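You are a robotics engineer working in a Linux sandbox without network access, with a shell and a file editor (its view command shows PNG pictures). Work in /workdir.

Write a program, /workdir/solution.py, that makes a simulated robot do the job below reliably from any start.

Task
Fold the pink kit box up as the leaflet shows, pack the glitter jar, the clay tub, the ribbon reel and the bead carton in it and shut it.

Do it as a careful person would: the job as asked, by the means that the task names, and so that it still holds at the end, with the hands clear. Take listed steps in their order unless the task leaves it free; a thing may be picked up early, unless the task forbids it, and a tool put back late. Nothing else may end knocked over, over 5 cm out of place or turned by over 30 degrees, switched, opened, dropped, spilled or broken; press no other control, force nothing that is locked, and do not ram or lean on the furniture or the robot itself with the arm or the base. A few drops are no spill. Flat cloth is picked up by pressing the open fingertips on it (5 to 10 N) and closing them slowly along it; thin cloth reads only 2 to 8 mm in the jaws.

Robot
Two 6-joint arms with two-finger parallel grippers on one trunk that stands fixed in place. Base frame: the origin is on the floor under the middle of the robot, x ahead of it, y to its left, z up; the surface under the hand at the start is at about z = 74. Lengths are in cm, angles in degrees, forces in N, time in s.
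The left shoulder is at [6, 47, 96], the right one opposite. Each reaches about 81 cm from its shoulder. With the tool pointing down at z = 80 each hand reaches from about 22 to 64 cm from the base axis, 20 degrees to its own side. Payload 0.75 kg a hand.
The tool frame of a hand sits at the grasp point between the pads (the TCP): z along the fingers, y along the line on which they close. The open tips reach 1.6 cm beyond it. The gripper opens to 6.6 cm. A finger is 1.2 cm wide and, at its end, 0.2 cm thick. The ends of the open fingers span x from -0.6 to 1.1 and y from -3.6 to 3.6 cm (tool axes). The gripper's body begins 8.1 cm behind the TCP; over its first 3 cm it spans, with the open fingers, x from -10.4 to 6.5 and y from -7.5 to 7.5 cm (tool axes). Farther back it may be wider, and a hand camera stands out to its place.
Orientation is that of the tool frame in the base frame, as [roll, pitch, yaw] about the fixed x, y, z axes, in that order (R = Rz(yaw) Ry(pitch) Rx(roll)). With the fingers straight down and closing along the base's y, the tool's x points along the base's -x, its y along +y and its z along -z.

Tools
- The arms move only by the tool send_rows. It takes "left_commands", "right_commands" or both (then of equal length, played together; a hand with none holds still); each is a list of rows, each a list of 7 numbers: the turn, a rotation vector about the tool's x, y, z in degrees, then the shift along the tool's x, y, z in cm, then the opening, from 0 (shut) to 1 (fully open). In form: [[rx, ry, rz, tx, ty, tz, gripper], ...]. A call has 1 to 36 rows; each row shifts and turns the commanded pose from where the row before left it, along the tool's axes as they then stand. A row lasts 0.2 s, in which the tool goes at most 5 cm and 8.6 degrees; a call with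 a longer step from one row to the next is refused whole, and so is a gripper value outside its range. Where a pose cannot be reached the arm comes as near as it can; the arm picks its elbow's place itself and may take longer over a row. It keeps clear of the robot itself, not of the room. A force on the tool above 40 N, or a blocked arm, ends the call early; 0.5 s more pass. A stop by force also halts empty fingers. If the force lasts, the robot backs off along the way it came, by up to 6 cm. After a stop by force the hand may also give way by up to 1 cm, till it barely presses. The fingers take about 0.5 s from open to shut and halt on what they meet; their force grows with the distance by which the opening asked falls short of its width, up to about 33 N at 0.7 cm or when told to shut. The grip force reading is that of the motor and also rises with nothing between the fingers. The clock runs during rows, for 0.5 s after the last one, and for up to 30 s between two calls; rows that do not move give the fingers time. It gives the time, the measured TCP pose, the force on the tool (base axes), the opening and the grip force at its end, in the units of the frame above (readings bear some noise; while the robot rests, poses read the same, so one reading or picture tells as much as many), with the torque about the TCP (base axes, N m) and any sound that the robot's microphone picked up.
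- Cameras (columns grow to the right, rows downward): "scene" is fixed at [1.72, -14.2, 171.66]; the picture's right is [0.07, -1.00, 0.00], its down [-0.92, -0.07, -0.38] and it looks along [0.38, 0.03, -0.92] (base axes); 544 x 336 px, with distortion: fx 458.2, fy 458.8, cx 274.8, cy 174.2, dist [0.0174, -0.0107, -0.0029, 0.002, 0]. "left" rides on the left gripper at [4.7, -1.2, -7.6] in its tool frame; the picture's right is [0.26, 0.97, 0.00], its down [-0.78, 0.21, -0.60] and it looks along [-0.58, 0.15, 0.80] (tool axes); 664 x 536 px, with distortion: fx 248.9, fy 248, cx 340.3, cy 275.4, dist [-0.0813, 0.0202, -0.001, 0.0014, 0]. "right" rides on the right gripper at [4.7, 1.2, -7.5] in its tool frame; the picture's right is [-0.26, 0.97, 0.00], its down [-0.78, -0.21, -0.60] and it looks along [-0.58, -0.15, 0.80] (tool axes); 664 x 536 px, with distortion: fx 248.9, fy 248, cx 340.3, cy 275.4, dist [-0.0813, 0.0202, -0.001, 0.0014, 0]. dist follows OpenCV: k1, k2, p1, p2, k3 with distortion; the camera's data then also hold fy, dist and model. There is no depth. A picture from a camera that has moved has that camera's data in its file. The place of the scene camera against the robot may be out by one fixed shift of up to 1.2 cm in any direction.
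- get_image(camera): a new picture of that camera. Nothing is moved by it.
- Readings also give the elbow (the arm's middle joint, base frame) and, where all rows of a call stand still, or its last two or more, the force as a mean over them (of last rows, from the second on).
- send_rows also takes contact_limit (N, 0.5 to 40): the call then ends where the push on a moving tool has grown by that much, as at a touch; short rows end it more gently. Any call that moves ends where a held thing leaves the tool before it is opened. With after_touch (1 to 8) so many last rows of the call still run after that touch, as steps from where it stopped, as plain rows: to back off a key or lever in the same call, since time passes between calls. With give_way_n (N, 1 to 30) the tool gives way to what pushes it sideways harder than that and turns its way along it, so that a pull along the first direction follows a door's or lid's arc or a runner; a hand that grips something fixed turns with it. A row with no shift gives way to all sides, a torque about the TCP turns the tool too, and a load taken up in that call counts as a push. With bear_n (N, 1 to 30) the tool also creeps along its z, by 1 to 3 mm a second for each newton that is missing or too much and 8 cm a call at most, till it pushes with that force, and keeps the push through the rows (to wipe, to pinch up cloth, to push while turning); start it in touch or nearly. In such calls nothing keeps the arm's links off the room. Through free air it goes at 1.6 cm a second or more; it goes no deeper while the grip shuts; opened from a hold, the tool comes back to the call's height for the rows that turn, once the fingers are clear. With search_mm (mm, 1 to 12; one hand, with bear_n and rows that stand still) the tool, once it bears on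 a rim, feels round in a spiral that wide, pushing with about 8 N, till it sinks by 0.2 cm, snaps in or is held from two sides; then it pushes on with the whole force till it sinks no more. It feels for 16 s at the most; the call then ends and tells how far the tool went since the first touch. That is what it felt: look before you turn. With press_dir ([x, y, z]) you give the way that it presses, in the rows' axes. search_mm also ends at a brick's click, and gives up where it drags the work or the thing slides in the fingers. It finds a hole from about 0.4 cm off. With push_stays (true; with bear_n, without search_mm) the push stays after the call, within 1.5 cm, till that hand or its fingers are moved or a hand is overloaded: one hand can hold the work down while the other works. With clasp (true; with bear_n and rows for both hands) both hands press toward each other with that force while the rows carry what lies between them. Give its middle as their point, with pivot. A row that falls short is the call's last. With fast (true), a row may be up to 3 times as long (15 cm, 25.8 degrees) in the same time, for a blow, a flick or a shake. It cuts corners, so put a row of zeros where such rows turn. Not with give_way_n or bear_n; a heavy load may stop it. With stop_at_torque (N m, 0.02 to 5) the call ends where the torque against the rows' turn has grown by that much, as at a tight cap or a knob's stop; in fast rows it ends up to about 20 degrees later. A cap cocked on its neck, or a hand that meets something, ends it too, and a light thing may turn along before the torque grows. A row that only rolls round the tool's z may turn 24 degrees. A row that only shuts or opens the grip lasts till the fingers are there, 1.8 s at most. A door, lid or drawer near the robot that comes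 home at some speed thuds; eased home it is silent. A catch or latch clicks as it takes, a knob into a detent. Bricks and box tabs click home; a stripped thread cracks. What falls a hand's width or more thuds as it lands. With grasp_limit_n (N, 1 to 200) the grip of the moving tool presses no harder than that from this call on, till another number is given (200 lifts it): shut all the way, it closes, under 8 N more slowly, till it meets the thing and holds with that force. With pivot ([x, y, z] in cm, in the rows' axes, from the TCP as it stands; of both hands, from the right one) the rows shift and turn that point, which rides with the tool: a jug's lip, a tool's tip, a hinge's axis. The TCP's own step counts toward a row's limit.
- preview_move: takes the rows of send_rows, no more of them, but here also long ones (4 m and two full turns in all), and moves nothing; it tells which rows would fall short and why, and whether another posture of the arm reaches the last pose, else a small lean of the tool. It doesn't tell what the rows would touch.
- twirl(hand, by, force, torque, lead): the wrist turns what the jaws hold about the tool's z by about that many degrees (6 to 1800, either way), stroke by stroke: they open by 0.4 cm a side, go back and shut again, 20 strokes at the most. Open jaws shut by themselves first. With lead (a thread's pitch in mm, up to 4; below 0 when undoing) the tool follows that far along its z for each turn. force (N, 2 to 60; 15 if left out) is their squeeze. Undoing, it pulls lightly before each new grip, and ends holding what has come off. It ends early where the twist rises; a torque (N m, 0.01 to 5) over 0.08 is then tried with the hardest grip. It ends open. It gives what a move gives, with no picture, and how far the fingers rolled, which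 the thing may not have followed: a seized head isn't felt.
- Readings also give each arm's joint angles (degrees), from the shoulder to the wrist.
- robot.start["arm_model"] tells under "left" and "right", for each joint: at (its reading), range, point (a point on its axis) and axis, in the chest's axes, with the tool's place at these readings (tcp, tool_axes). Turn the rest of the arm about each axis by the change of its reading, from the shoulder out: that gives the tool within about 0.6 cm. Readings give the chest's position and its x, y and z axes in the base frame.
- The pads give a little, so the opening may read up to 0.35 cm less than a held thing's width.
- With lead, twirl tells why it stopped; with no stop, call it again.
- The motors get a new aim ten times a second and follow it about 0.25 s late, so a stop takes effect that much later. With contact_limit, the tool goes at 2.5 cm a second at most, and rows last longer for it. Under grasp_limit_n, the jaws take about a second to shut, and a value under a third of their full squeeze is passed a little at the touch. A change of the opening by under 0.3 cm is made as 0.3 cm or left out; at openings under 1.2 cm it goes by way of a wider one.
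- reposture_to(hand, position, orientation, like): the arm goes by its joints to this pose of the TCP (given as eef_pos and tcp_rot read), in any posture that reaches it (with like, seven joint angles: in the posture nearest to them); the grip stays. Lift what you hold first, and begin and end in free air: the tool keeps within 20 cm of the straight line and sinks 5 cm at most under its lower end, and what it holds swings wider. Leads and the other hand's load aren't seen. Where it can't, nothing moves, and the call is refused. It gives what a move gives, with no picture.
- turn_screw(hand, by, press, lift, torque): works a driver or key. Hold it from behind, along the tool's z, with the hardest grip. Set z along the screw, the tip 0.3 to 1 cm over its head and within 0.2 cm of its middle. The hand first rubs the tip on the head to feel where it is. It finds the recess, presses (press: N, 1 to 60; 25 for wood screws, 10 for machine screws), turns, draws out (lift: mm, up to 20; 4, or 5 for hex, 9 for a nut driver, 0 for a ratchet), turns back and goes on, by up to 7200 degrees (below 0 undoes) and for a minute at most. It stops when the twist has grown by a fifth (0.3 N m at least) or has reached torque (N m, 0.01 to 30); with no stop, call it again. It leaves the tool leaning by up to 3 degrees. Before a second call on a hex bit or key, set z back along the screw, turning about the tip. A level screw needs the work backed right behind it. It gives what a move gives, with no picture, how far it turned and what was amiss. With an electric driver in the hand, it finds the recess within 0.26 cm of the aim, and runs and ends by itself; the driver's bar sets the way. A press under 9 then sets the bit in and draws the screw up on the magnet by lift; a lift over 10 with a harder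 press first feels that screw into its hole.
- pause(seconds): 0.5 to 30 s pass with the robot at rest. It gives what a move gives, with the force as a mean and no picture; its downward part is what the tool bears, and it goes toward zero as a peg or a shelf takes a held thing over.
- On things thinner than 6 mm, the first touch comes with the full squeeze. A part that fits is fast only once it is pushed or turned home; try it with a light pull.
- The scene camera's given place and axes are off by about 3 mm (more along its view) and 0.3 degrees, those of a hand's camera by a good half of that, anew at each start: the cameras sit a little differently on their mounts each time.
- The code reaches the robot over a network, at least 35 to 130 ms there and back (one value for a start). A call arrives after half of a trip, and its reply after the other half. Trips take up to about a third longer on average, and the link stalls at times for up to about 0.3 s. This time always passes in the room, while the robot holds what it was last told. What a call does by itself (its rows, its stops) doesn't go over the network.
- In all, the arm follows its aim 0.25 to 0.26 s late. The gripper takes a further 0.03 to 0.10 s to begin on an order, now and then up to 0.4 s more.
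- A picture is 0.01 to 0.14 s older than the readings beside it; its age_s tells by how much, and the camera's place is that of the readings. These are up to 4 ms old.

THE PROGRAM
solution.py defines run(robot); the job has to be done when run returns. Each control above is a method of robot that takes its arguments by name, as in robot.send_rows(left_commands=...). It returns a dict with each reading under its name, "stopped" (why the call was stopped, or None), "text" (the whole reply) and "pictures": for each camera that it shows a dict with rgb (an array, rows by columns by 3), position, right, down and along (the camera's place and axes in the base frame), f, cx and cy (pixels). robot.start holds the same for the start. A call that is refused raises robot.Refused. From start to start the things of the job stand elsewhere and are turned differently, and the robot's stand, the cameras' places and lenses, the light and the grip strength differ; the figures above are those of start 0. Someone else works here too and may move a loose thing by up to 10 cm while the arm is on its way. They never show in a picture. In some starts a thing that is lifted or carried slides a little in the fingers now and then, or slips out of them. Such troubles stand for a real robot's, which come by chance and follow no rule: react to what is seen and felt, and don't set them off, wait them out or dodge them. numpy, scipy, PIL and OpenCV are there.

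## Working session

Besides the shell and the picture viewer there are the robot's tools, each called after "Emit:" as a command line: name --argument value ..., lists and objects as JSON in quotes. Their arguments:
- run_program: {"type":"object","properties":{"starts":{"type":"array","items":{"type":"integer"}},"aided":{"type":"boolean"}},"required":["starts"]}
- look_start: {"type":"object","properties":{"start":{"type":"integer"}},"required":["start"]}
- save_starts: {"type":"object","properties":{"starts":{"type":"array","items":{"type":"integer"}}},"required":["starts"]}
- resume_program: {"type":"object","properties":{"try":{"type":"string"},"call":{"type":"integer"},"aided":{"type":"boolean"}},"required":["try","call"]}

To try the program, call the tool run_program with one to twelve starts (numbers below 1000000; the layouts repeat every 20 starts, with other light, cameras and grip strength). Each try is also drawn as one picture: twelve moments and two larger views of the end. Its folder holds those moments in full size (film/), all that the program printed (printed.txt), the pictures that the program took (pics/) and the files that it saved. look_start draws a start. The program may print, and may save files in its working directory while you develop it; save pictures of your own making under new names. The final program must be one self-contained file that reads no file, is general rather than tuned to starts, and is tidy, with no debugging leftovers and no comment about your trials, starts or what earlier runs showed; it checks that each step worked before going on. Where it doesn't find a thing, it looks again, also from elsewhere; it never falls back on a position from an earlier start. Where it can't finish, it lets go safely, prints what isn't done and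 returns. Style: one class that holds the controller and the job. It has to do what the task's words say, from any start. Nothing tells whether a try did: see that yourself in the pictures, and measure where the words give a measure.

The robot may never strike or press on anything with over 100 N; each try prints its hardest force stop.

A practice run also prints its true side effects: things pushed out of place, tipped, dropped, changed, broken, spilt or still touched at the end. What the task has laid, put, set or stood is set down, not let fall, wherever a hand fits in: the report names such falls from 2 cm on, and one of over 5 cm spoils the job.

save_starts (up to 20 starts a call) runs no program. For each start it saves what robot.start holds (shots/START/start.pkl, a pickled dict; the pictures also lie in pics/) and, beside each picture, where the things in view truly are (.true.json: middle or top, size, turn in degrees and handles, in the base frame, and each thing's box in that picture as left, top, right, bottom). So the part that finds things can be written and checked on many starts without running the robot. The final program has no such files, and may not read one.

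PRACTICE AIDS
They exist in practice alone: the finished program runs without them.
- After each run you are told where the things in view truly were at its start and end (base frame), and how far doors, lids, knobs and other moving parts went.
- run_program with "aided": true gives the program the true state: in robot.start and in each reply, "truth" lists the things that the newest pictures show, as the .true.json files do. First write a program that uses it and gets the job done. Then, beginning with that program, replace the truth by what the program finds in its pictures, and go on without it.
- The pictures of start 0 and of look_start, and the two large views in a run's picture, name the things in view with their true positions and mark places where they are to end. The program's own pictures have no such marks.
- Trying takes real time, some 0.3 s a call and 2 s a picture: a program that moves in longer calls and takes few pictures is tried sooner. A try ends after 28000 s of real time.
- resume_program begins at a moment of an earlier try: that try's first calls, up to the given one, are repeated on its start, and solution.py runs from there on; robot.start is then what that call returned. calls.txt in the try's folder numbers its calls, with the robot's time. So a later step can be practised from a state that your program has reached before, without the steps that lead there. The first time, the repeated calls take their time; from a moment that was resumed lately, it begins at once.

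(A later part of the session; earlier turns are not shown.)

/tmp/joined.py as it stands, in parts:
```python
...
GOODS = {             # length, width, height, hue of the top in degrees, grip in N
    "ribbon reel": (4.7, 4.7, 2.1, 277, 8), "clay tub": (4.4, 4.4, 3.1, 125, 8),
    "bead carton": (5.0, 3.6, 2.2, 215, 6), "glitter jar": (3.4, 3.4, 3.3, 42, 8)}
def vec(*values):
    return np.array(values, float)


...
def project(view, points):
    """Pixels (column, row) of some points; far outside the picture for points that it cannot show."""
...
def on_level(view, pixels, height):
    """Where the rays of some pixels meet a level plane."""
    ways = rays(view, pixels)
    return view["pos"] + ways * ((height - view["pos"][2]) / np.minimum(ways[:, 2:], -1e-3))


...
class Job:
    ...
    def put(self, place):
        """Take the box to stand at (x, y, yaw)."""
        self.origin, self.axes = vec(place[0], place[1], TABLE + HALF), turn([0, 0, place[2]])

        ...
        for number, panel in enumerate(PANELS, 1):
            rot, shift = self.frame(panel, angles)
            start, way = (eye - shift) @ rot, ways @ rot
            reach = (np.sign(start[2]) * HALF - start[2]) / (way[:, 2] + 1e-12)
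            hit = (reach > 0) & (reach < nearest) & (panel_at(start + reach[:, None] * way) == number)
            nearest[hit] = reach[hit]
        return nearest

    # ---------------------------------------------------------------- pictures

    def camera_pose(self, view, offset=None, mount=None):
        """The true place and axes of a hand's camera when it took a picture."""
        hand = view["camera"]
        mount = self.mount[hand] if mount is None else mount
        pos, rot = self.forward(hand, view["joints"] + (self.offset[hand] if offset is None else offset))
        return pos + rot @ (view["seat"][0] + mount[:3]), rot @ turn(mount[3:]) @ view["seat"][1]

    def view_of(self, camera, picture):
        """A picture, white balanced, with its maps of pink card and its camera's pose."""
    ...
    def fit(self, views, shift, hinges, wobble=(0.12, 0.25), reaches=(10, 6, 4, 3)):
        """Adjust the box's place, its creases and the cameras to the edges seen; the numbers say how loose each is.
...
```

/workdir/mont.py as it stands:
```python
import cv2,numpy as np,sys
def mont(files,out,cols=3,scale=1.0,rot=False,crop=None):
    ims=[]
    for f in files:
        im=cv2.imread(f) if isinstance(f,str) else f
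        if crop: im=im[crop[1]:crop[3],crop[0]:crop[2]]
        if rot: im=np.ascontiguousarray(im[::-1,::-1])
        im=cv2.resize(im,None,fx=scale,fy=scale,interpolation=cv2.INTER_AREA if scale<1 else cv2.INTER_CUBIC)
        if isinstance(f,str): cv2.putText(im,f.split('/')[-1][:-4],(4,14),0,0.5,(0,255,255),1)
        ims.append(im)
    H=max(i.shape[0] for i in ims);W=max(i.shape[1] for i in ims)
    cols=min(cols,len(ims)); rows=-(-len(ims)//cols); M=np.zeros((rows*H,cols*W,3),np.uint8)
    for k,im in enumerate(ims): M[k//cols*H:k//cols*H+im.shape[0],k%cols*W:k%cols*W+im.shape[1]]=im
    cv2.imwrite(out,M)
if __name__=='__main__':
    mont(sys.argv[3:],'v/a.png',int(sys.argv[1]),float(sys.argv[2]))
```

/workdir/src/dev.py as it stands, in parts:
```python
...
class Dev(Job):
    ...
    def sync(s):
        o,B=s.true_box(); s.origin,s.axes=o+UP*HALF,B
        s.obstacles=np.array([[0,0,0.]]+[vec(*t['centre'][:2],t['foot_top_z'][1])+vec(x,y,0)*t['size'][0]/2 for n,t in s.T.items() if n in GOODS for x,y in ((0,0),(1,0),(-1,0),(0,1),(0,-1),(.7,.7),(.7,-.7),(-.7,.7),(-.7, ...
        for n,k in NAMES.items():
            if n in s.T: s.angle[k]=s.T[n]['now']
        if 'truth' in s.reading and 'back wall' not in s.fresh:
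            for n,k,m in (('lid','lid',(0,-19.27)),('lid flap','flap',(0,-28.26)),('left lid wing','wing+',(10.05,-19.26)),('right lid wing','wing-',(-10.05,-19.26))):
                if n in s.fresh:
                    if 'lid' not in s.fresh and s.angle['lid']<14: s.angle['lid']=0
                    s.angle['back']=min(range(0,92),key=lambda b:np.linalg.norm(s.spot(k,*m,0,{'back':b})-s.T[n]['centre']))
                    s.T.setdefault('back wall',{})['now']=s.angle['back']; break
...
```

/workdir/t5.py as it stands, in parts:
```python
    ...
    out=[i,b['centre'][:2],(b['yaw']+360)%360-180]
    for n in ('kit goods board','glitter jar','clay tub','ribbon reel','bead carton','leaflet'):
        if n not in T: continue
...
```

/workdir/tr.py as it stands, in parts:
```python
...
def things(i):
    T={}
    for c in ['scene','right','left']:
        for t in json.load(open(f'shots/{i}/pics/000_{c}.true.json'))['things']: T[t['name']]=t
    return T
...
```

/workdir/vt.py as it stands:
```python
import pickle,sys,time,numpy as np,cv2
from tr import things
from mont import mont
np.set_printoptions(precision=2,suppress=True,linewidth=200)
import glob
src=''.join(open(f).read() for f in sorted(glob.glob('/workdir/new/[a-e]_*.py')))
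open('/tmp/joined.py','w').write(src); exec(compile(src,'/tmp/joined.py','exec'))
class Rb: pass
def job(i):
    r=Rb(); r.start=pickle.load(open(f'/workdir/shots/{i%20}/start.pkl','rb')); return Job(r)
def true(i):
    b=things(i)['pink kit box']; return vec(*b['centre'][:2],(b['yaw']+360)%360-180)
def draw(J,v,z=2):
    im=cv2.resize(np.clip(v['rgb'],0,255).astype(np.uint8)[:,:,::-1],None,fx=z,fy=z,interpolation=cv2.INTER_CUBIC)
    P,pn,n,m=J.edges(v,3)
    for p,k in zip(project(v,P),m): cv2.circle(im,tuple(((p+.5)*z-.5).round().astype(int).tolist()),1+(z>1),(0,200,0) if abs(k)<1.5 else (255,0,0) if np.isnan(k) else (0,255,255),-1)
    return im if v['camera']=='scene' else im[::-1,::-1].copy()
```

```bash
cd /workdir; cat > t10.py <<'E'
from vt import *
ims=[]; ST={}
for i in range(20):
    J=job(i); J.put(true(i)); T=things(i)
    v=J.view_of('left',J.reading['pictures']['left']); J.fit([v],1e-3,{},(1,4),(30,24,16,10,6,4,3,3)); hsv=cv2.cvtColor(v['rgb']/255,cv2.COLOR_RGB2HSV)
    px=np.argwhere(np.ones(hsv.shape[:2]))[:,::-1]; W=hsv.reshape(-1,3)
    for n in [*GOODS,'kit goods board']:
        t=T[n]; P=on_level(v,px,t['foot_top_z'][1]); near=np.linalg.norm(P[:,:2]-t['centre'][:2],axis=1)<(3.5 if n in GOODS else 8); w=W[near]
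        if 'board' in n:
            w=w[(abs(w[:,0]-35)<20)&(w[:,1]>.15)&(w[:,2]>.3)]; c=project(v,vec(*t['centre'])).astype(int); ims.append(np.clip(v['rgb'],0,255).astype(np.uint8)[max(c[1]-100,0):c[1]+100,max(c[0]-110,0):c[0]+110][::-1,::-1,::-1])
        else: w=w[(abs(w[:,0]-GOODS[n][3])<30)&(w[:,2]>.25)&(w[:,1]>(.55 if 'jar' in n else .3))]
        if len(w)>20: ST.setdefault(n,[]).append(np.r_[np.quantile(w[:,0],[.1,.5,.9]),np.quantile(w[:,1],[.1,.5,.9]),np.median(w[:,2])])
    w=W[v['vote'].ravel()>0]; 
    if len(w)>3000: ST.setdefault('pink',[]).append(np.r_[np.quantile((w[:,0]+180)%360,[.1,.5,.9])-180,np.quantile(w[:,1],[.1,.5,.9]),np.median(w[:,2])])
for n,a in ST.items(): a=np.array(a); print(n,len(a),'\n min',a.min(0),'\n max',a.max(0))
mont(ims,'v/a.png',7,1)
E
python3 t10.py
```

```text
Traceback (most recent call last):
  File "/workdir/t10.py", line 8, in <module>
    t=T[n]; P=on_level(v,px,t['foot_top_z'][1]); near=np.linalg.norm(P[:,:2]-t['centre'][:2],axis=1)<(3.5 if n in GOODS else 8); w=W[near]
      ~^^^
KeyError: 'kit goods board'
```

View /workdir/v/a.png

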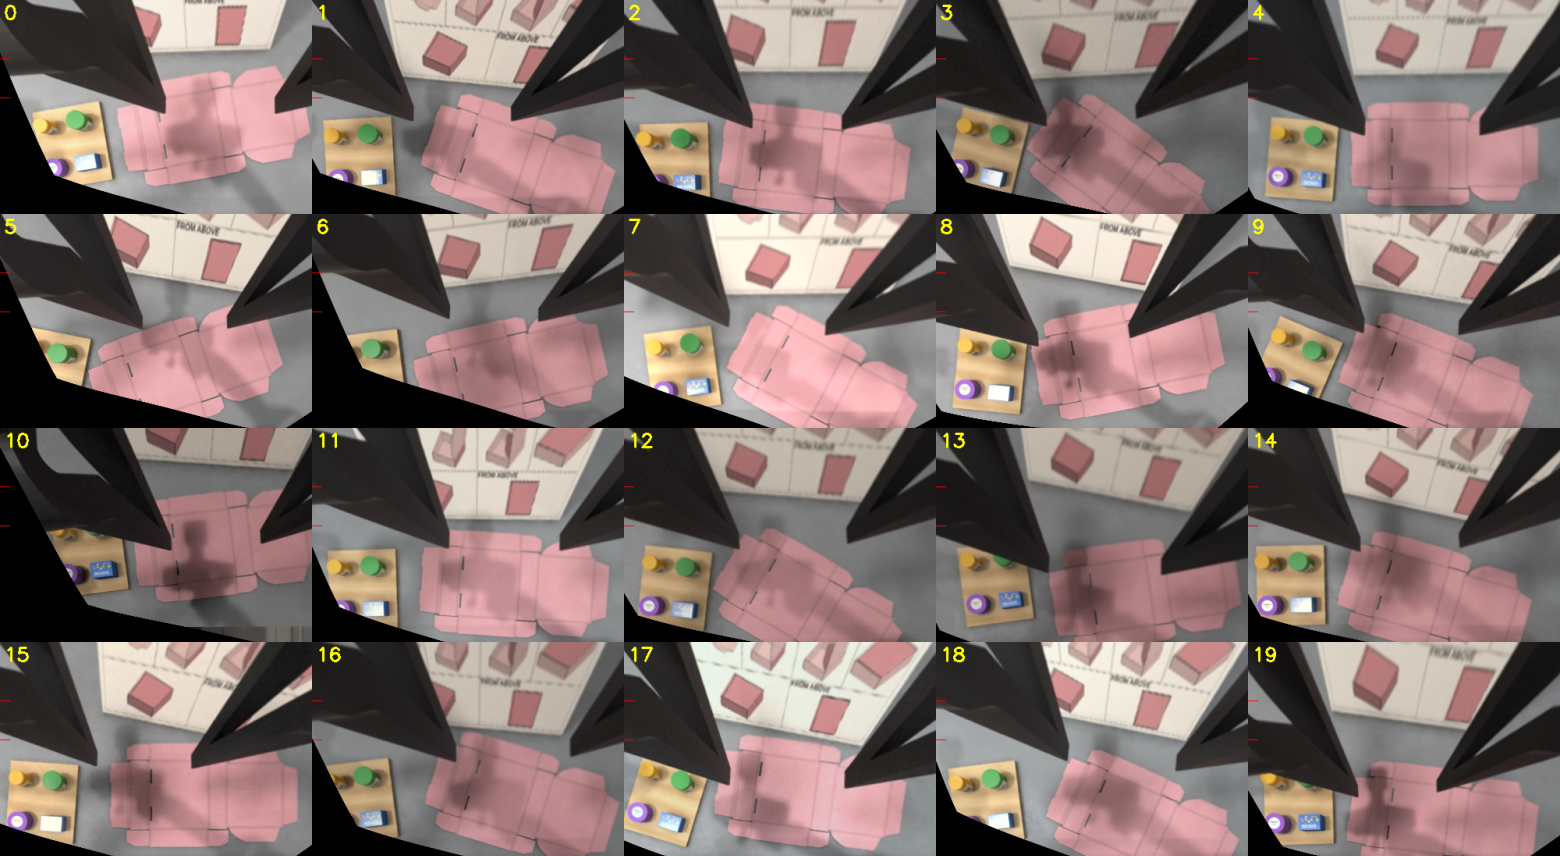

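```bash
cd /workdir; sed -i "s/J.put(true(i)); T=things(i)/J.put(true(i)); T=things(i); T.setdefault('kit goods board',dict(centre=np.mean([T[n]['centre'] for n in GOODS],0),foot_top_z=[74,74.9]))/" t10.py; python3 t10.py
```

```text
ribbon reel 19 
 min [269.62 270.07 274.72   0.35   0.42   0.45   0.55] 
 max [274.34 279.22 286.69   0.44   0.48   0.5    0.92]
clay tub 20 
 min [107.94 117.71 119.28   0.37   0.39   0.42   0.51] 
 max [113.45 125.62 126.33   0.46   0.5    0.51   0.75]
bead carton 17 
 min [210.53 214.54 217.41   0.31   0.34   0.38   0.63] 
 max [217.6  218.96 221.56   0.41   0.54   0.62   0.95]
glitter jar 19 
 min [35.15 38.42 39.11  0.56  0.6   0.61  0.7 ] 
 max [41.23 43.9  44.32  0.62  0.69  0.71  0.98]
kit goods board 20 
 min [32.2  33.32 34.39  0.31  0.36  0.39  0.61] 
 max [34.86 36.27 42.43  0.37  0.41  0.62  0.88]
pink 19 
 min [-8.4  -7.08 -5.79  0.24  0.26  0.27  0.5 ] 
 max [-1.92 -0.87  0.74  0.28  0.3   0.32  0.83]
```

```bash
cd /workdir; for r in 025 026 028 029 030 031 033 036 038 040 041; do grep -hoE "#[0-9]+ t=.*(stopped|heard|short|reach).*" runs/${r}_start4/log.txt | sed -E 's/ t=.* w [0-9.]+ [0-9.]+//' | cut -c1-200 | sed "s/^/$r /"; done | uniq -f2 | head -30; for r in 025 031 ; do sed -n '/^def exp/,$p' runs/${r}_start4/solution.py; done;  sed -n '/^def exp/,$p' runs/030_start4/solution.py
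```

```text
025 #76 ['stopped in row 3 (right hand): the force on the tool passed its limit at 40 N (the readings are from after the stop); the commanded pose is now the measured one']
025 #78 ['stopped in row 2 (right hand): the held thing left the tool; the commanded pose is now the measured one']
031 #213 ['heard: click, click']
036 #305 ['stopped in row 2 (right hand): the arm was blocked (hand on something outside); the commanded pose is now the measured one']
def exp(c):
    c.cal4(); c.move('left',[30,25,95],DOWN); c.move('right',[25,-48,100],DOWN); c.pic('scene','s'); c.look()
    for s,al in (('+',-8.8),('-',8.8)):
        for k in range(3):
            if c.start_side(s,al): break
        for k in range(4):
            if c.fold('right','side'+s,0,141): break
        c.pic('right','f'+s)
        if s=='+': c.place(39.5,-14,-10)
def exp(c):
    h='left'; c.look()
    def rep(t): say('TRIAL',t,c.angles(),c.pose(h)[0],c.force(h),c.width(h),c.reading['left_finger_force'],[l for l in c.reading['text'].split('\n') if 'click' in l or 'sound' in l])
    p,R=c.pose(h)
    c.move(h,p,push=-UP*12,free=False); rep('push12')
    c.move(h,opening=0,push=-UP*12,free=False,grasp_limit_n=12); rep('lim12')
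    c.move(h,p-UP*.4,push=-UP*15,free=False); rep('push15')
    c.move(h,opening=0,push=-UP*15,free=False,grasp_limit_n=6); rep('lim6')
    c.move(h,p-UP*.8,push=-UP*15,free=False); rep('push15')
    c.move(h,opening=0,push=-UP*15,free=False,grasp_limit_n=200); rep('lim200')
    c.pic('right','sq')
    c.move(h,opening=1.5,free=False); rep('open'); c.move(h,opening=3,free=False); rep('open'); c.slide(h,UP*7+c.axes[:,1]*2); c.look('rolled'); c.pic('right','rolled')
def exp(c):
    c.roll(False)
```

```bash
cd /workdir; HIDE='[RL]BE' ./lf 025 | head -60 | cut -c1-150; HIDE='[RL][FB]E|[RL]S' ./lf 030 | cut -c1-150;  HIDE='[RL][B]E|[RL]S' ./lf 031 | cut -c1-150
```

```text
3 LOOK [35.5 -13.9] 0.0
6 down: got 0.0 outer 4.93 0.00 inner -0.69 0.28 w 5.63 N 0.7 F [-0.3 -1.4 15.5]
7 drawn: got -0.0 outer 4.41 0.01 inner -0.45 0.30 w 4.87 N 1.7 F [-6.3 -3.6 9.3]
8 tilted: got -0.0 outer 4.35 0.02 inner -0.51 0.63 w 4.9 N 0.7 F [-4. -3.2 3.7]
9 set: got -0.0 outer 4.50 0.03 inner 0.31 0.60 w 4.23 N 0.1 F [-7.8 -5.9 9.5]
10 level: got 0.3 outer 4.36 0.30 inner 0.27 0.28 w 4.09 N 3.2 F [4.4 0.2 14.5]
11 squeezed: got -0.1 outer 3.98 0.28 inner 0.56 0.23 w 3.42 N 9.6 F [-3.7 -1.5 20. ]
13 LOOK [35.0 -13.8] 0.0
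16 down: got 0.1 outer 4.90 -0.01 inner -0.77 0.27 w 5.68 N 2.2 F [1. 1.3 17. ]
17 drawn: got 0.1 outer 4.37 0.02 inner -0.49 0.31 w 4.87 N 1.0 F [-5.6 -3.1 12.2]
18 tilted: got 0.2 outer 4.31 0.03 inner -0.58 0.64 w 4.93 N 1.2 F [-1.3 -1.1 5.2]
19 set: got 0.2 outer 4.37 0.03 inner 0.32 0.57 w 4.09 N 0.0 F [-6.1 -4.5 9.4]
20 level: got 0.2 outer 4.32 0.04 inner 0.26 0.02 w 4.06 N 0.0 F [7.6 2.7 10.2]
21 squeezed: got 0.0 outer 4.31 0.03 inner 0.45 -0.00 w 3.86 N 18.9 F [-1.3 -1.9 13.3]
22 11: got 10.0 outer 4.40 0.76 inner 0.61 0.05 w 3.86 N 19.5 F [6.1 3. 6.5]
23 22: got 20.3 outer 4.14 1.47 inner 0.54 0.07 w 3.86 N 19.3 F [5.1 1.7 8.3]
24 33: got 30.5 outer 3.98 2.23 inner 0.71 0.18 w 3.86 N 19.2 F [5.2 2.8 7.5]
25 44: got 40.8 outer 3.58 2.90 inner 0.76 0.29 w 3.84 N 18.9 F [2.3 1.2 16.1]
28 LOOK started LS=18 [34.1 -14.1] 0.0
28 fold from 17.7 to 71.7 d 1.7078917604075023
37 LOOK folded LS=33 [33.5 -14.1] -1.0
37 fold from 33.3 to 111.3 d 2.1981553775293814
47 LOOK folded LS=58 [32.5 -14.1] -1.0
47 fold from 58.5 to 141 d 3.5656354484779564
57 LOOK folded LS=80 [31.9 -14.1] -1.0
58 LOOK LS=80 [31.9 -14.1] -1.0
67 LOOK placed LS=79 [39.5 -13.6] -11.0
70 down: got 0.0 outer 4.61 -0.07 inner -0.98 0.22 w 5.6 N 0.0 F [-3.9 -7.9 14.6]
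71 drawn: got -0.0 outer 4.36 -0.04 inner -0.70 0.24 w 5.07 N 12.3 F [-0.5 -0.1 13. ]
72 tilted: got -0.0 outer 4.32 -0.05 inner -0.93 0.65 w 5.29 N 0.5 F [-0.2 3.4 4.9]
73 set: got -0.0 outer 4.46 -0.01 inner 0.38 0.55 w 4.12 N 0.1 F [1.1 3.8 5.1]
74 level: got 2.8 outer 4.37 0.17 inner 0.23 0.23 w 4.14 N 0.6 F [-9.6 -6.9 21.4]
75 squeezed: got 3.6 outer 4.22 0.24 inner 0.13 0.23 w 4.09 N 18.9 F [-5.5 -6.3 19.6]
76 #76 t= w 3.86 11.1 ['stopped in row 3 (right hand): the force on the tool passed its limit at 40 N (the readings are from after the stop); the comm
76 11: got 8.8 outer 4.37 0.73 inner 0.55 0.28 w 3.86 N 11.1 F [1.9 3.2 4.1]
77 22: got 21.9 outer 4.14 1.66 inner 0.53 0.35 w 3.84 N 19.3 F [-8.7 -6.3 19. ]
78 #78 t= w 3.22 0.0 ['stopped in row 2 (right hand): the held thing left the tool; the commanded pose is now the measured one'] ||RS=4 LS=79 [40.7 -1
78 33: got 3.5 outer 3.42 1.64 inner 0.53 0.23 w 3.22 N 0.0 F [4.5 4.9 3.9]
79 44: got 3.5 outer 2.73 2.25 inner 0.41 0.28 w 3.05 N 0.1 F [-7.7 -2.2 20. ]
82 LOOK started RS=4 LS=79 [41.4 -14.3 76.2] -12.0 tilt 6
82 fold from 3.7 to 51.699999999999996 d 1.5397207153545285
90 LOOK folded RS=5 LS=79 [42.1 -14.0] -13.0
90 fold from 5.1 to 53.1 d 1.5445206504674633
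98 LOOK folded RS=23 LS=79 [42.5 -13.8] -13.0
98 fold from 23.4 to 77.4 d 1.8513544545700276
107 LOOK folded RS=40 LS=79 [43.1 -13.7] -13.0
107 fold from 40.0 to 112.0 d 2.4987214200804284
116 LOOK folded RS=61 LS=78 [43.9 -13.4] -13.0
0 LOOK FW=24 RW=4? [30.8 -13.9] 1.0
0 chose left (1 10) room 0.1 ease 8
0 LOOK FW=24 RW=4? [30.8 -13.9] 1.0
198 roll FW=81 IW=5 WT=7 RW=4? [31.0 -13.9] 0.0 [1.4 0.85 -0.12] [-2.7 7.9 2.4] 1.48
199 roll FW=92 IW=13 WT=54 RW=4? [31.0 -13.8] 0.0 [1.86 0.52 0.58] [-4.2 9.3 5.4] 4.06
200 roll FW=92 IW=10 WT=60 RW=4? [31.0 -13.8] 0.0 [1.21 0.2 -0.2 ] [4.5 -8.9 3.4] 4.09
201 roll FW=92 IW=28 WT=56 RW=4? [31.0 -13.8] 1.0 [1.34 0.52 0.4 ] [-2. 13. 13.4] 3.98
202 roll FW=92 IW=36 WT=56 RW=4? [31.0 -13.8] 1.0 [1.51 0.16 1.09] [-7.8 8.5 14.1] 3.98
204 roll FW=91 IW=39 WT=58 RW=4? [31.0 -13.8] 1.0 [1.26 0.13 1.35] [1.3 3.1 22.1] 3.47
205 roll FW=88 IW=43 WT=97 RW=4? [31.0 -13.8] 1.0 [1.67 0.15 0.3 ] [-1.4 -7.8 3.6] 3.14
206 roll FW=88 IW=54 WT=97 RW=4? [31.0 -13.8] 1.0 [0.95 0.16 0.13] [1.8 1.5 3.5] 2.41
207 roll FW=89 IW=63 WT=96 RW=4? [31.1 -13.8] 0.0 [0.82 -0.07 0.49] [-4.2 -6.4 6. ] 1.96
208 roll FW=89 IW=88 WT=79 RW=4? [31.1 -13.8] 0.0 [1. -0.01 0.71] [5.1 -7.8 7.6] 1.4
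210 squeezed FW=90 IW=112 WT=68 RW=4? [31.2 -13.8] 0.0 0.87 []
213 LOOK rolled FW=52 IW=60 WT=52 RW=4? [31.3 -13.6] 0.0
0 LOOK RFE=90 FW=90 IW=112 WT=68 LFE=90 RW=4? [31.2 -13.8] 0.0
211 push12 RFE=90 FW=90 IW=109 WT=72 LFE=90 RW=4? [31.2 -13.8] 0.0 [31.55 -6.38 78.25] [1.3 1.2 5.5] 0.84 25.0 []
212 lim12 RFE=90 FW=90 IW=109 WT=72 LFE=90 RW=4? [31.2 -13.8] 0.0 [31.41 -6.41 78.18] [-5.6 -0.1 7.6] 0.95 13.5 []
213 push15 RFE=90 FW=90 IW=101 WT=80 LFE=90 RW=4? [31.2 -13.8] 0.0 [31.58 -6.4 77.85] [5.2 -5. 16.4] 0.92 13.6 ['heard: click click']
214 lim6 RFE=90 FW=90 IW=100 WT=80 LFE=90 RW=4? [31.2 -13.8] 0.0 [31.44 -6.37 77.36] [-3.1 -4.2 5.7] 1.01 7.8 []
215 push15 RFE=90 FW=90 IW=100 WT=81 LFE=90 RW=4? [31.2 -13.8] 0.0 [30.92 -6.36 76.17] [2.2 -4.3 6.5] 0.92 5.8 []
216 lim200 RFE=90 FW=90 IW=100 WT=80 LFE=90 RW=4? [31.2 -13.7] 1.0 [30.65 -6.33 76.22] [-2.2 -12.9 1.9] 0.87 32.8 []
218 open RFE=90 FW=90 IW=99 WT=80 LFE=90 RW=4? [31.2 -13.7] 1.0 [31.31 -6.13 76.67] [-0.6 2.4 -1. ] 1.48 0.9 []
219 open RFE=90 FW=90 IW=99 WT=80 LFE=90 RW=4? [31.2 -13.7] 1.0 [33.7 -5.4 76.94] [3.3 -9.6 -3.1] 3.0 0.9 []
220 LOOK rolled RFE=90 FW=90 IW=100 WT=79 LFE=90 RW=4? [30.5 -13.1] 5.0
```

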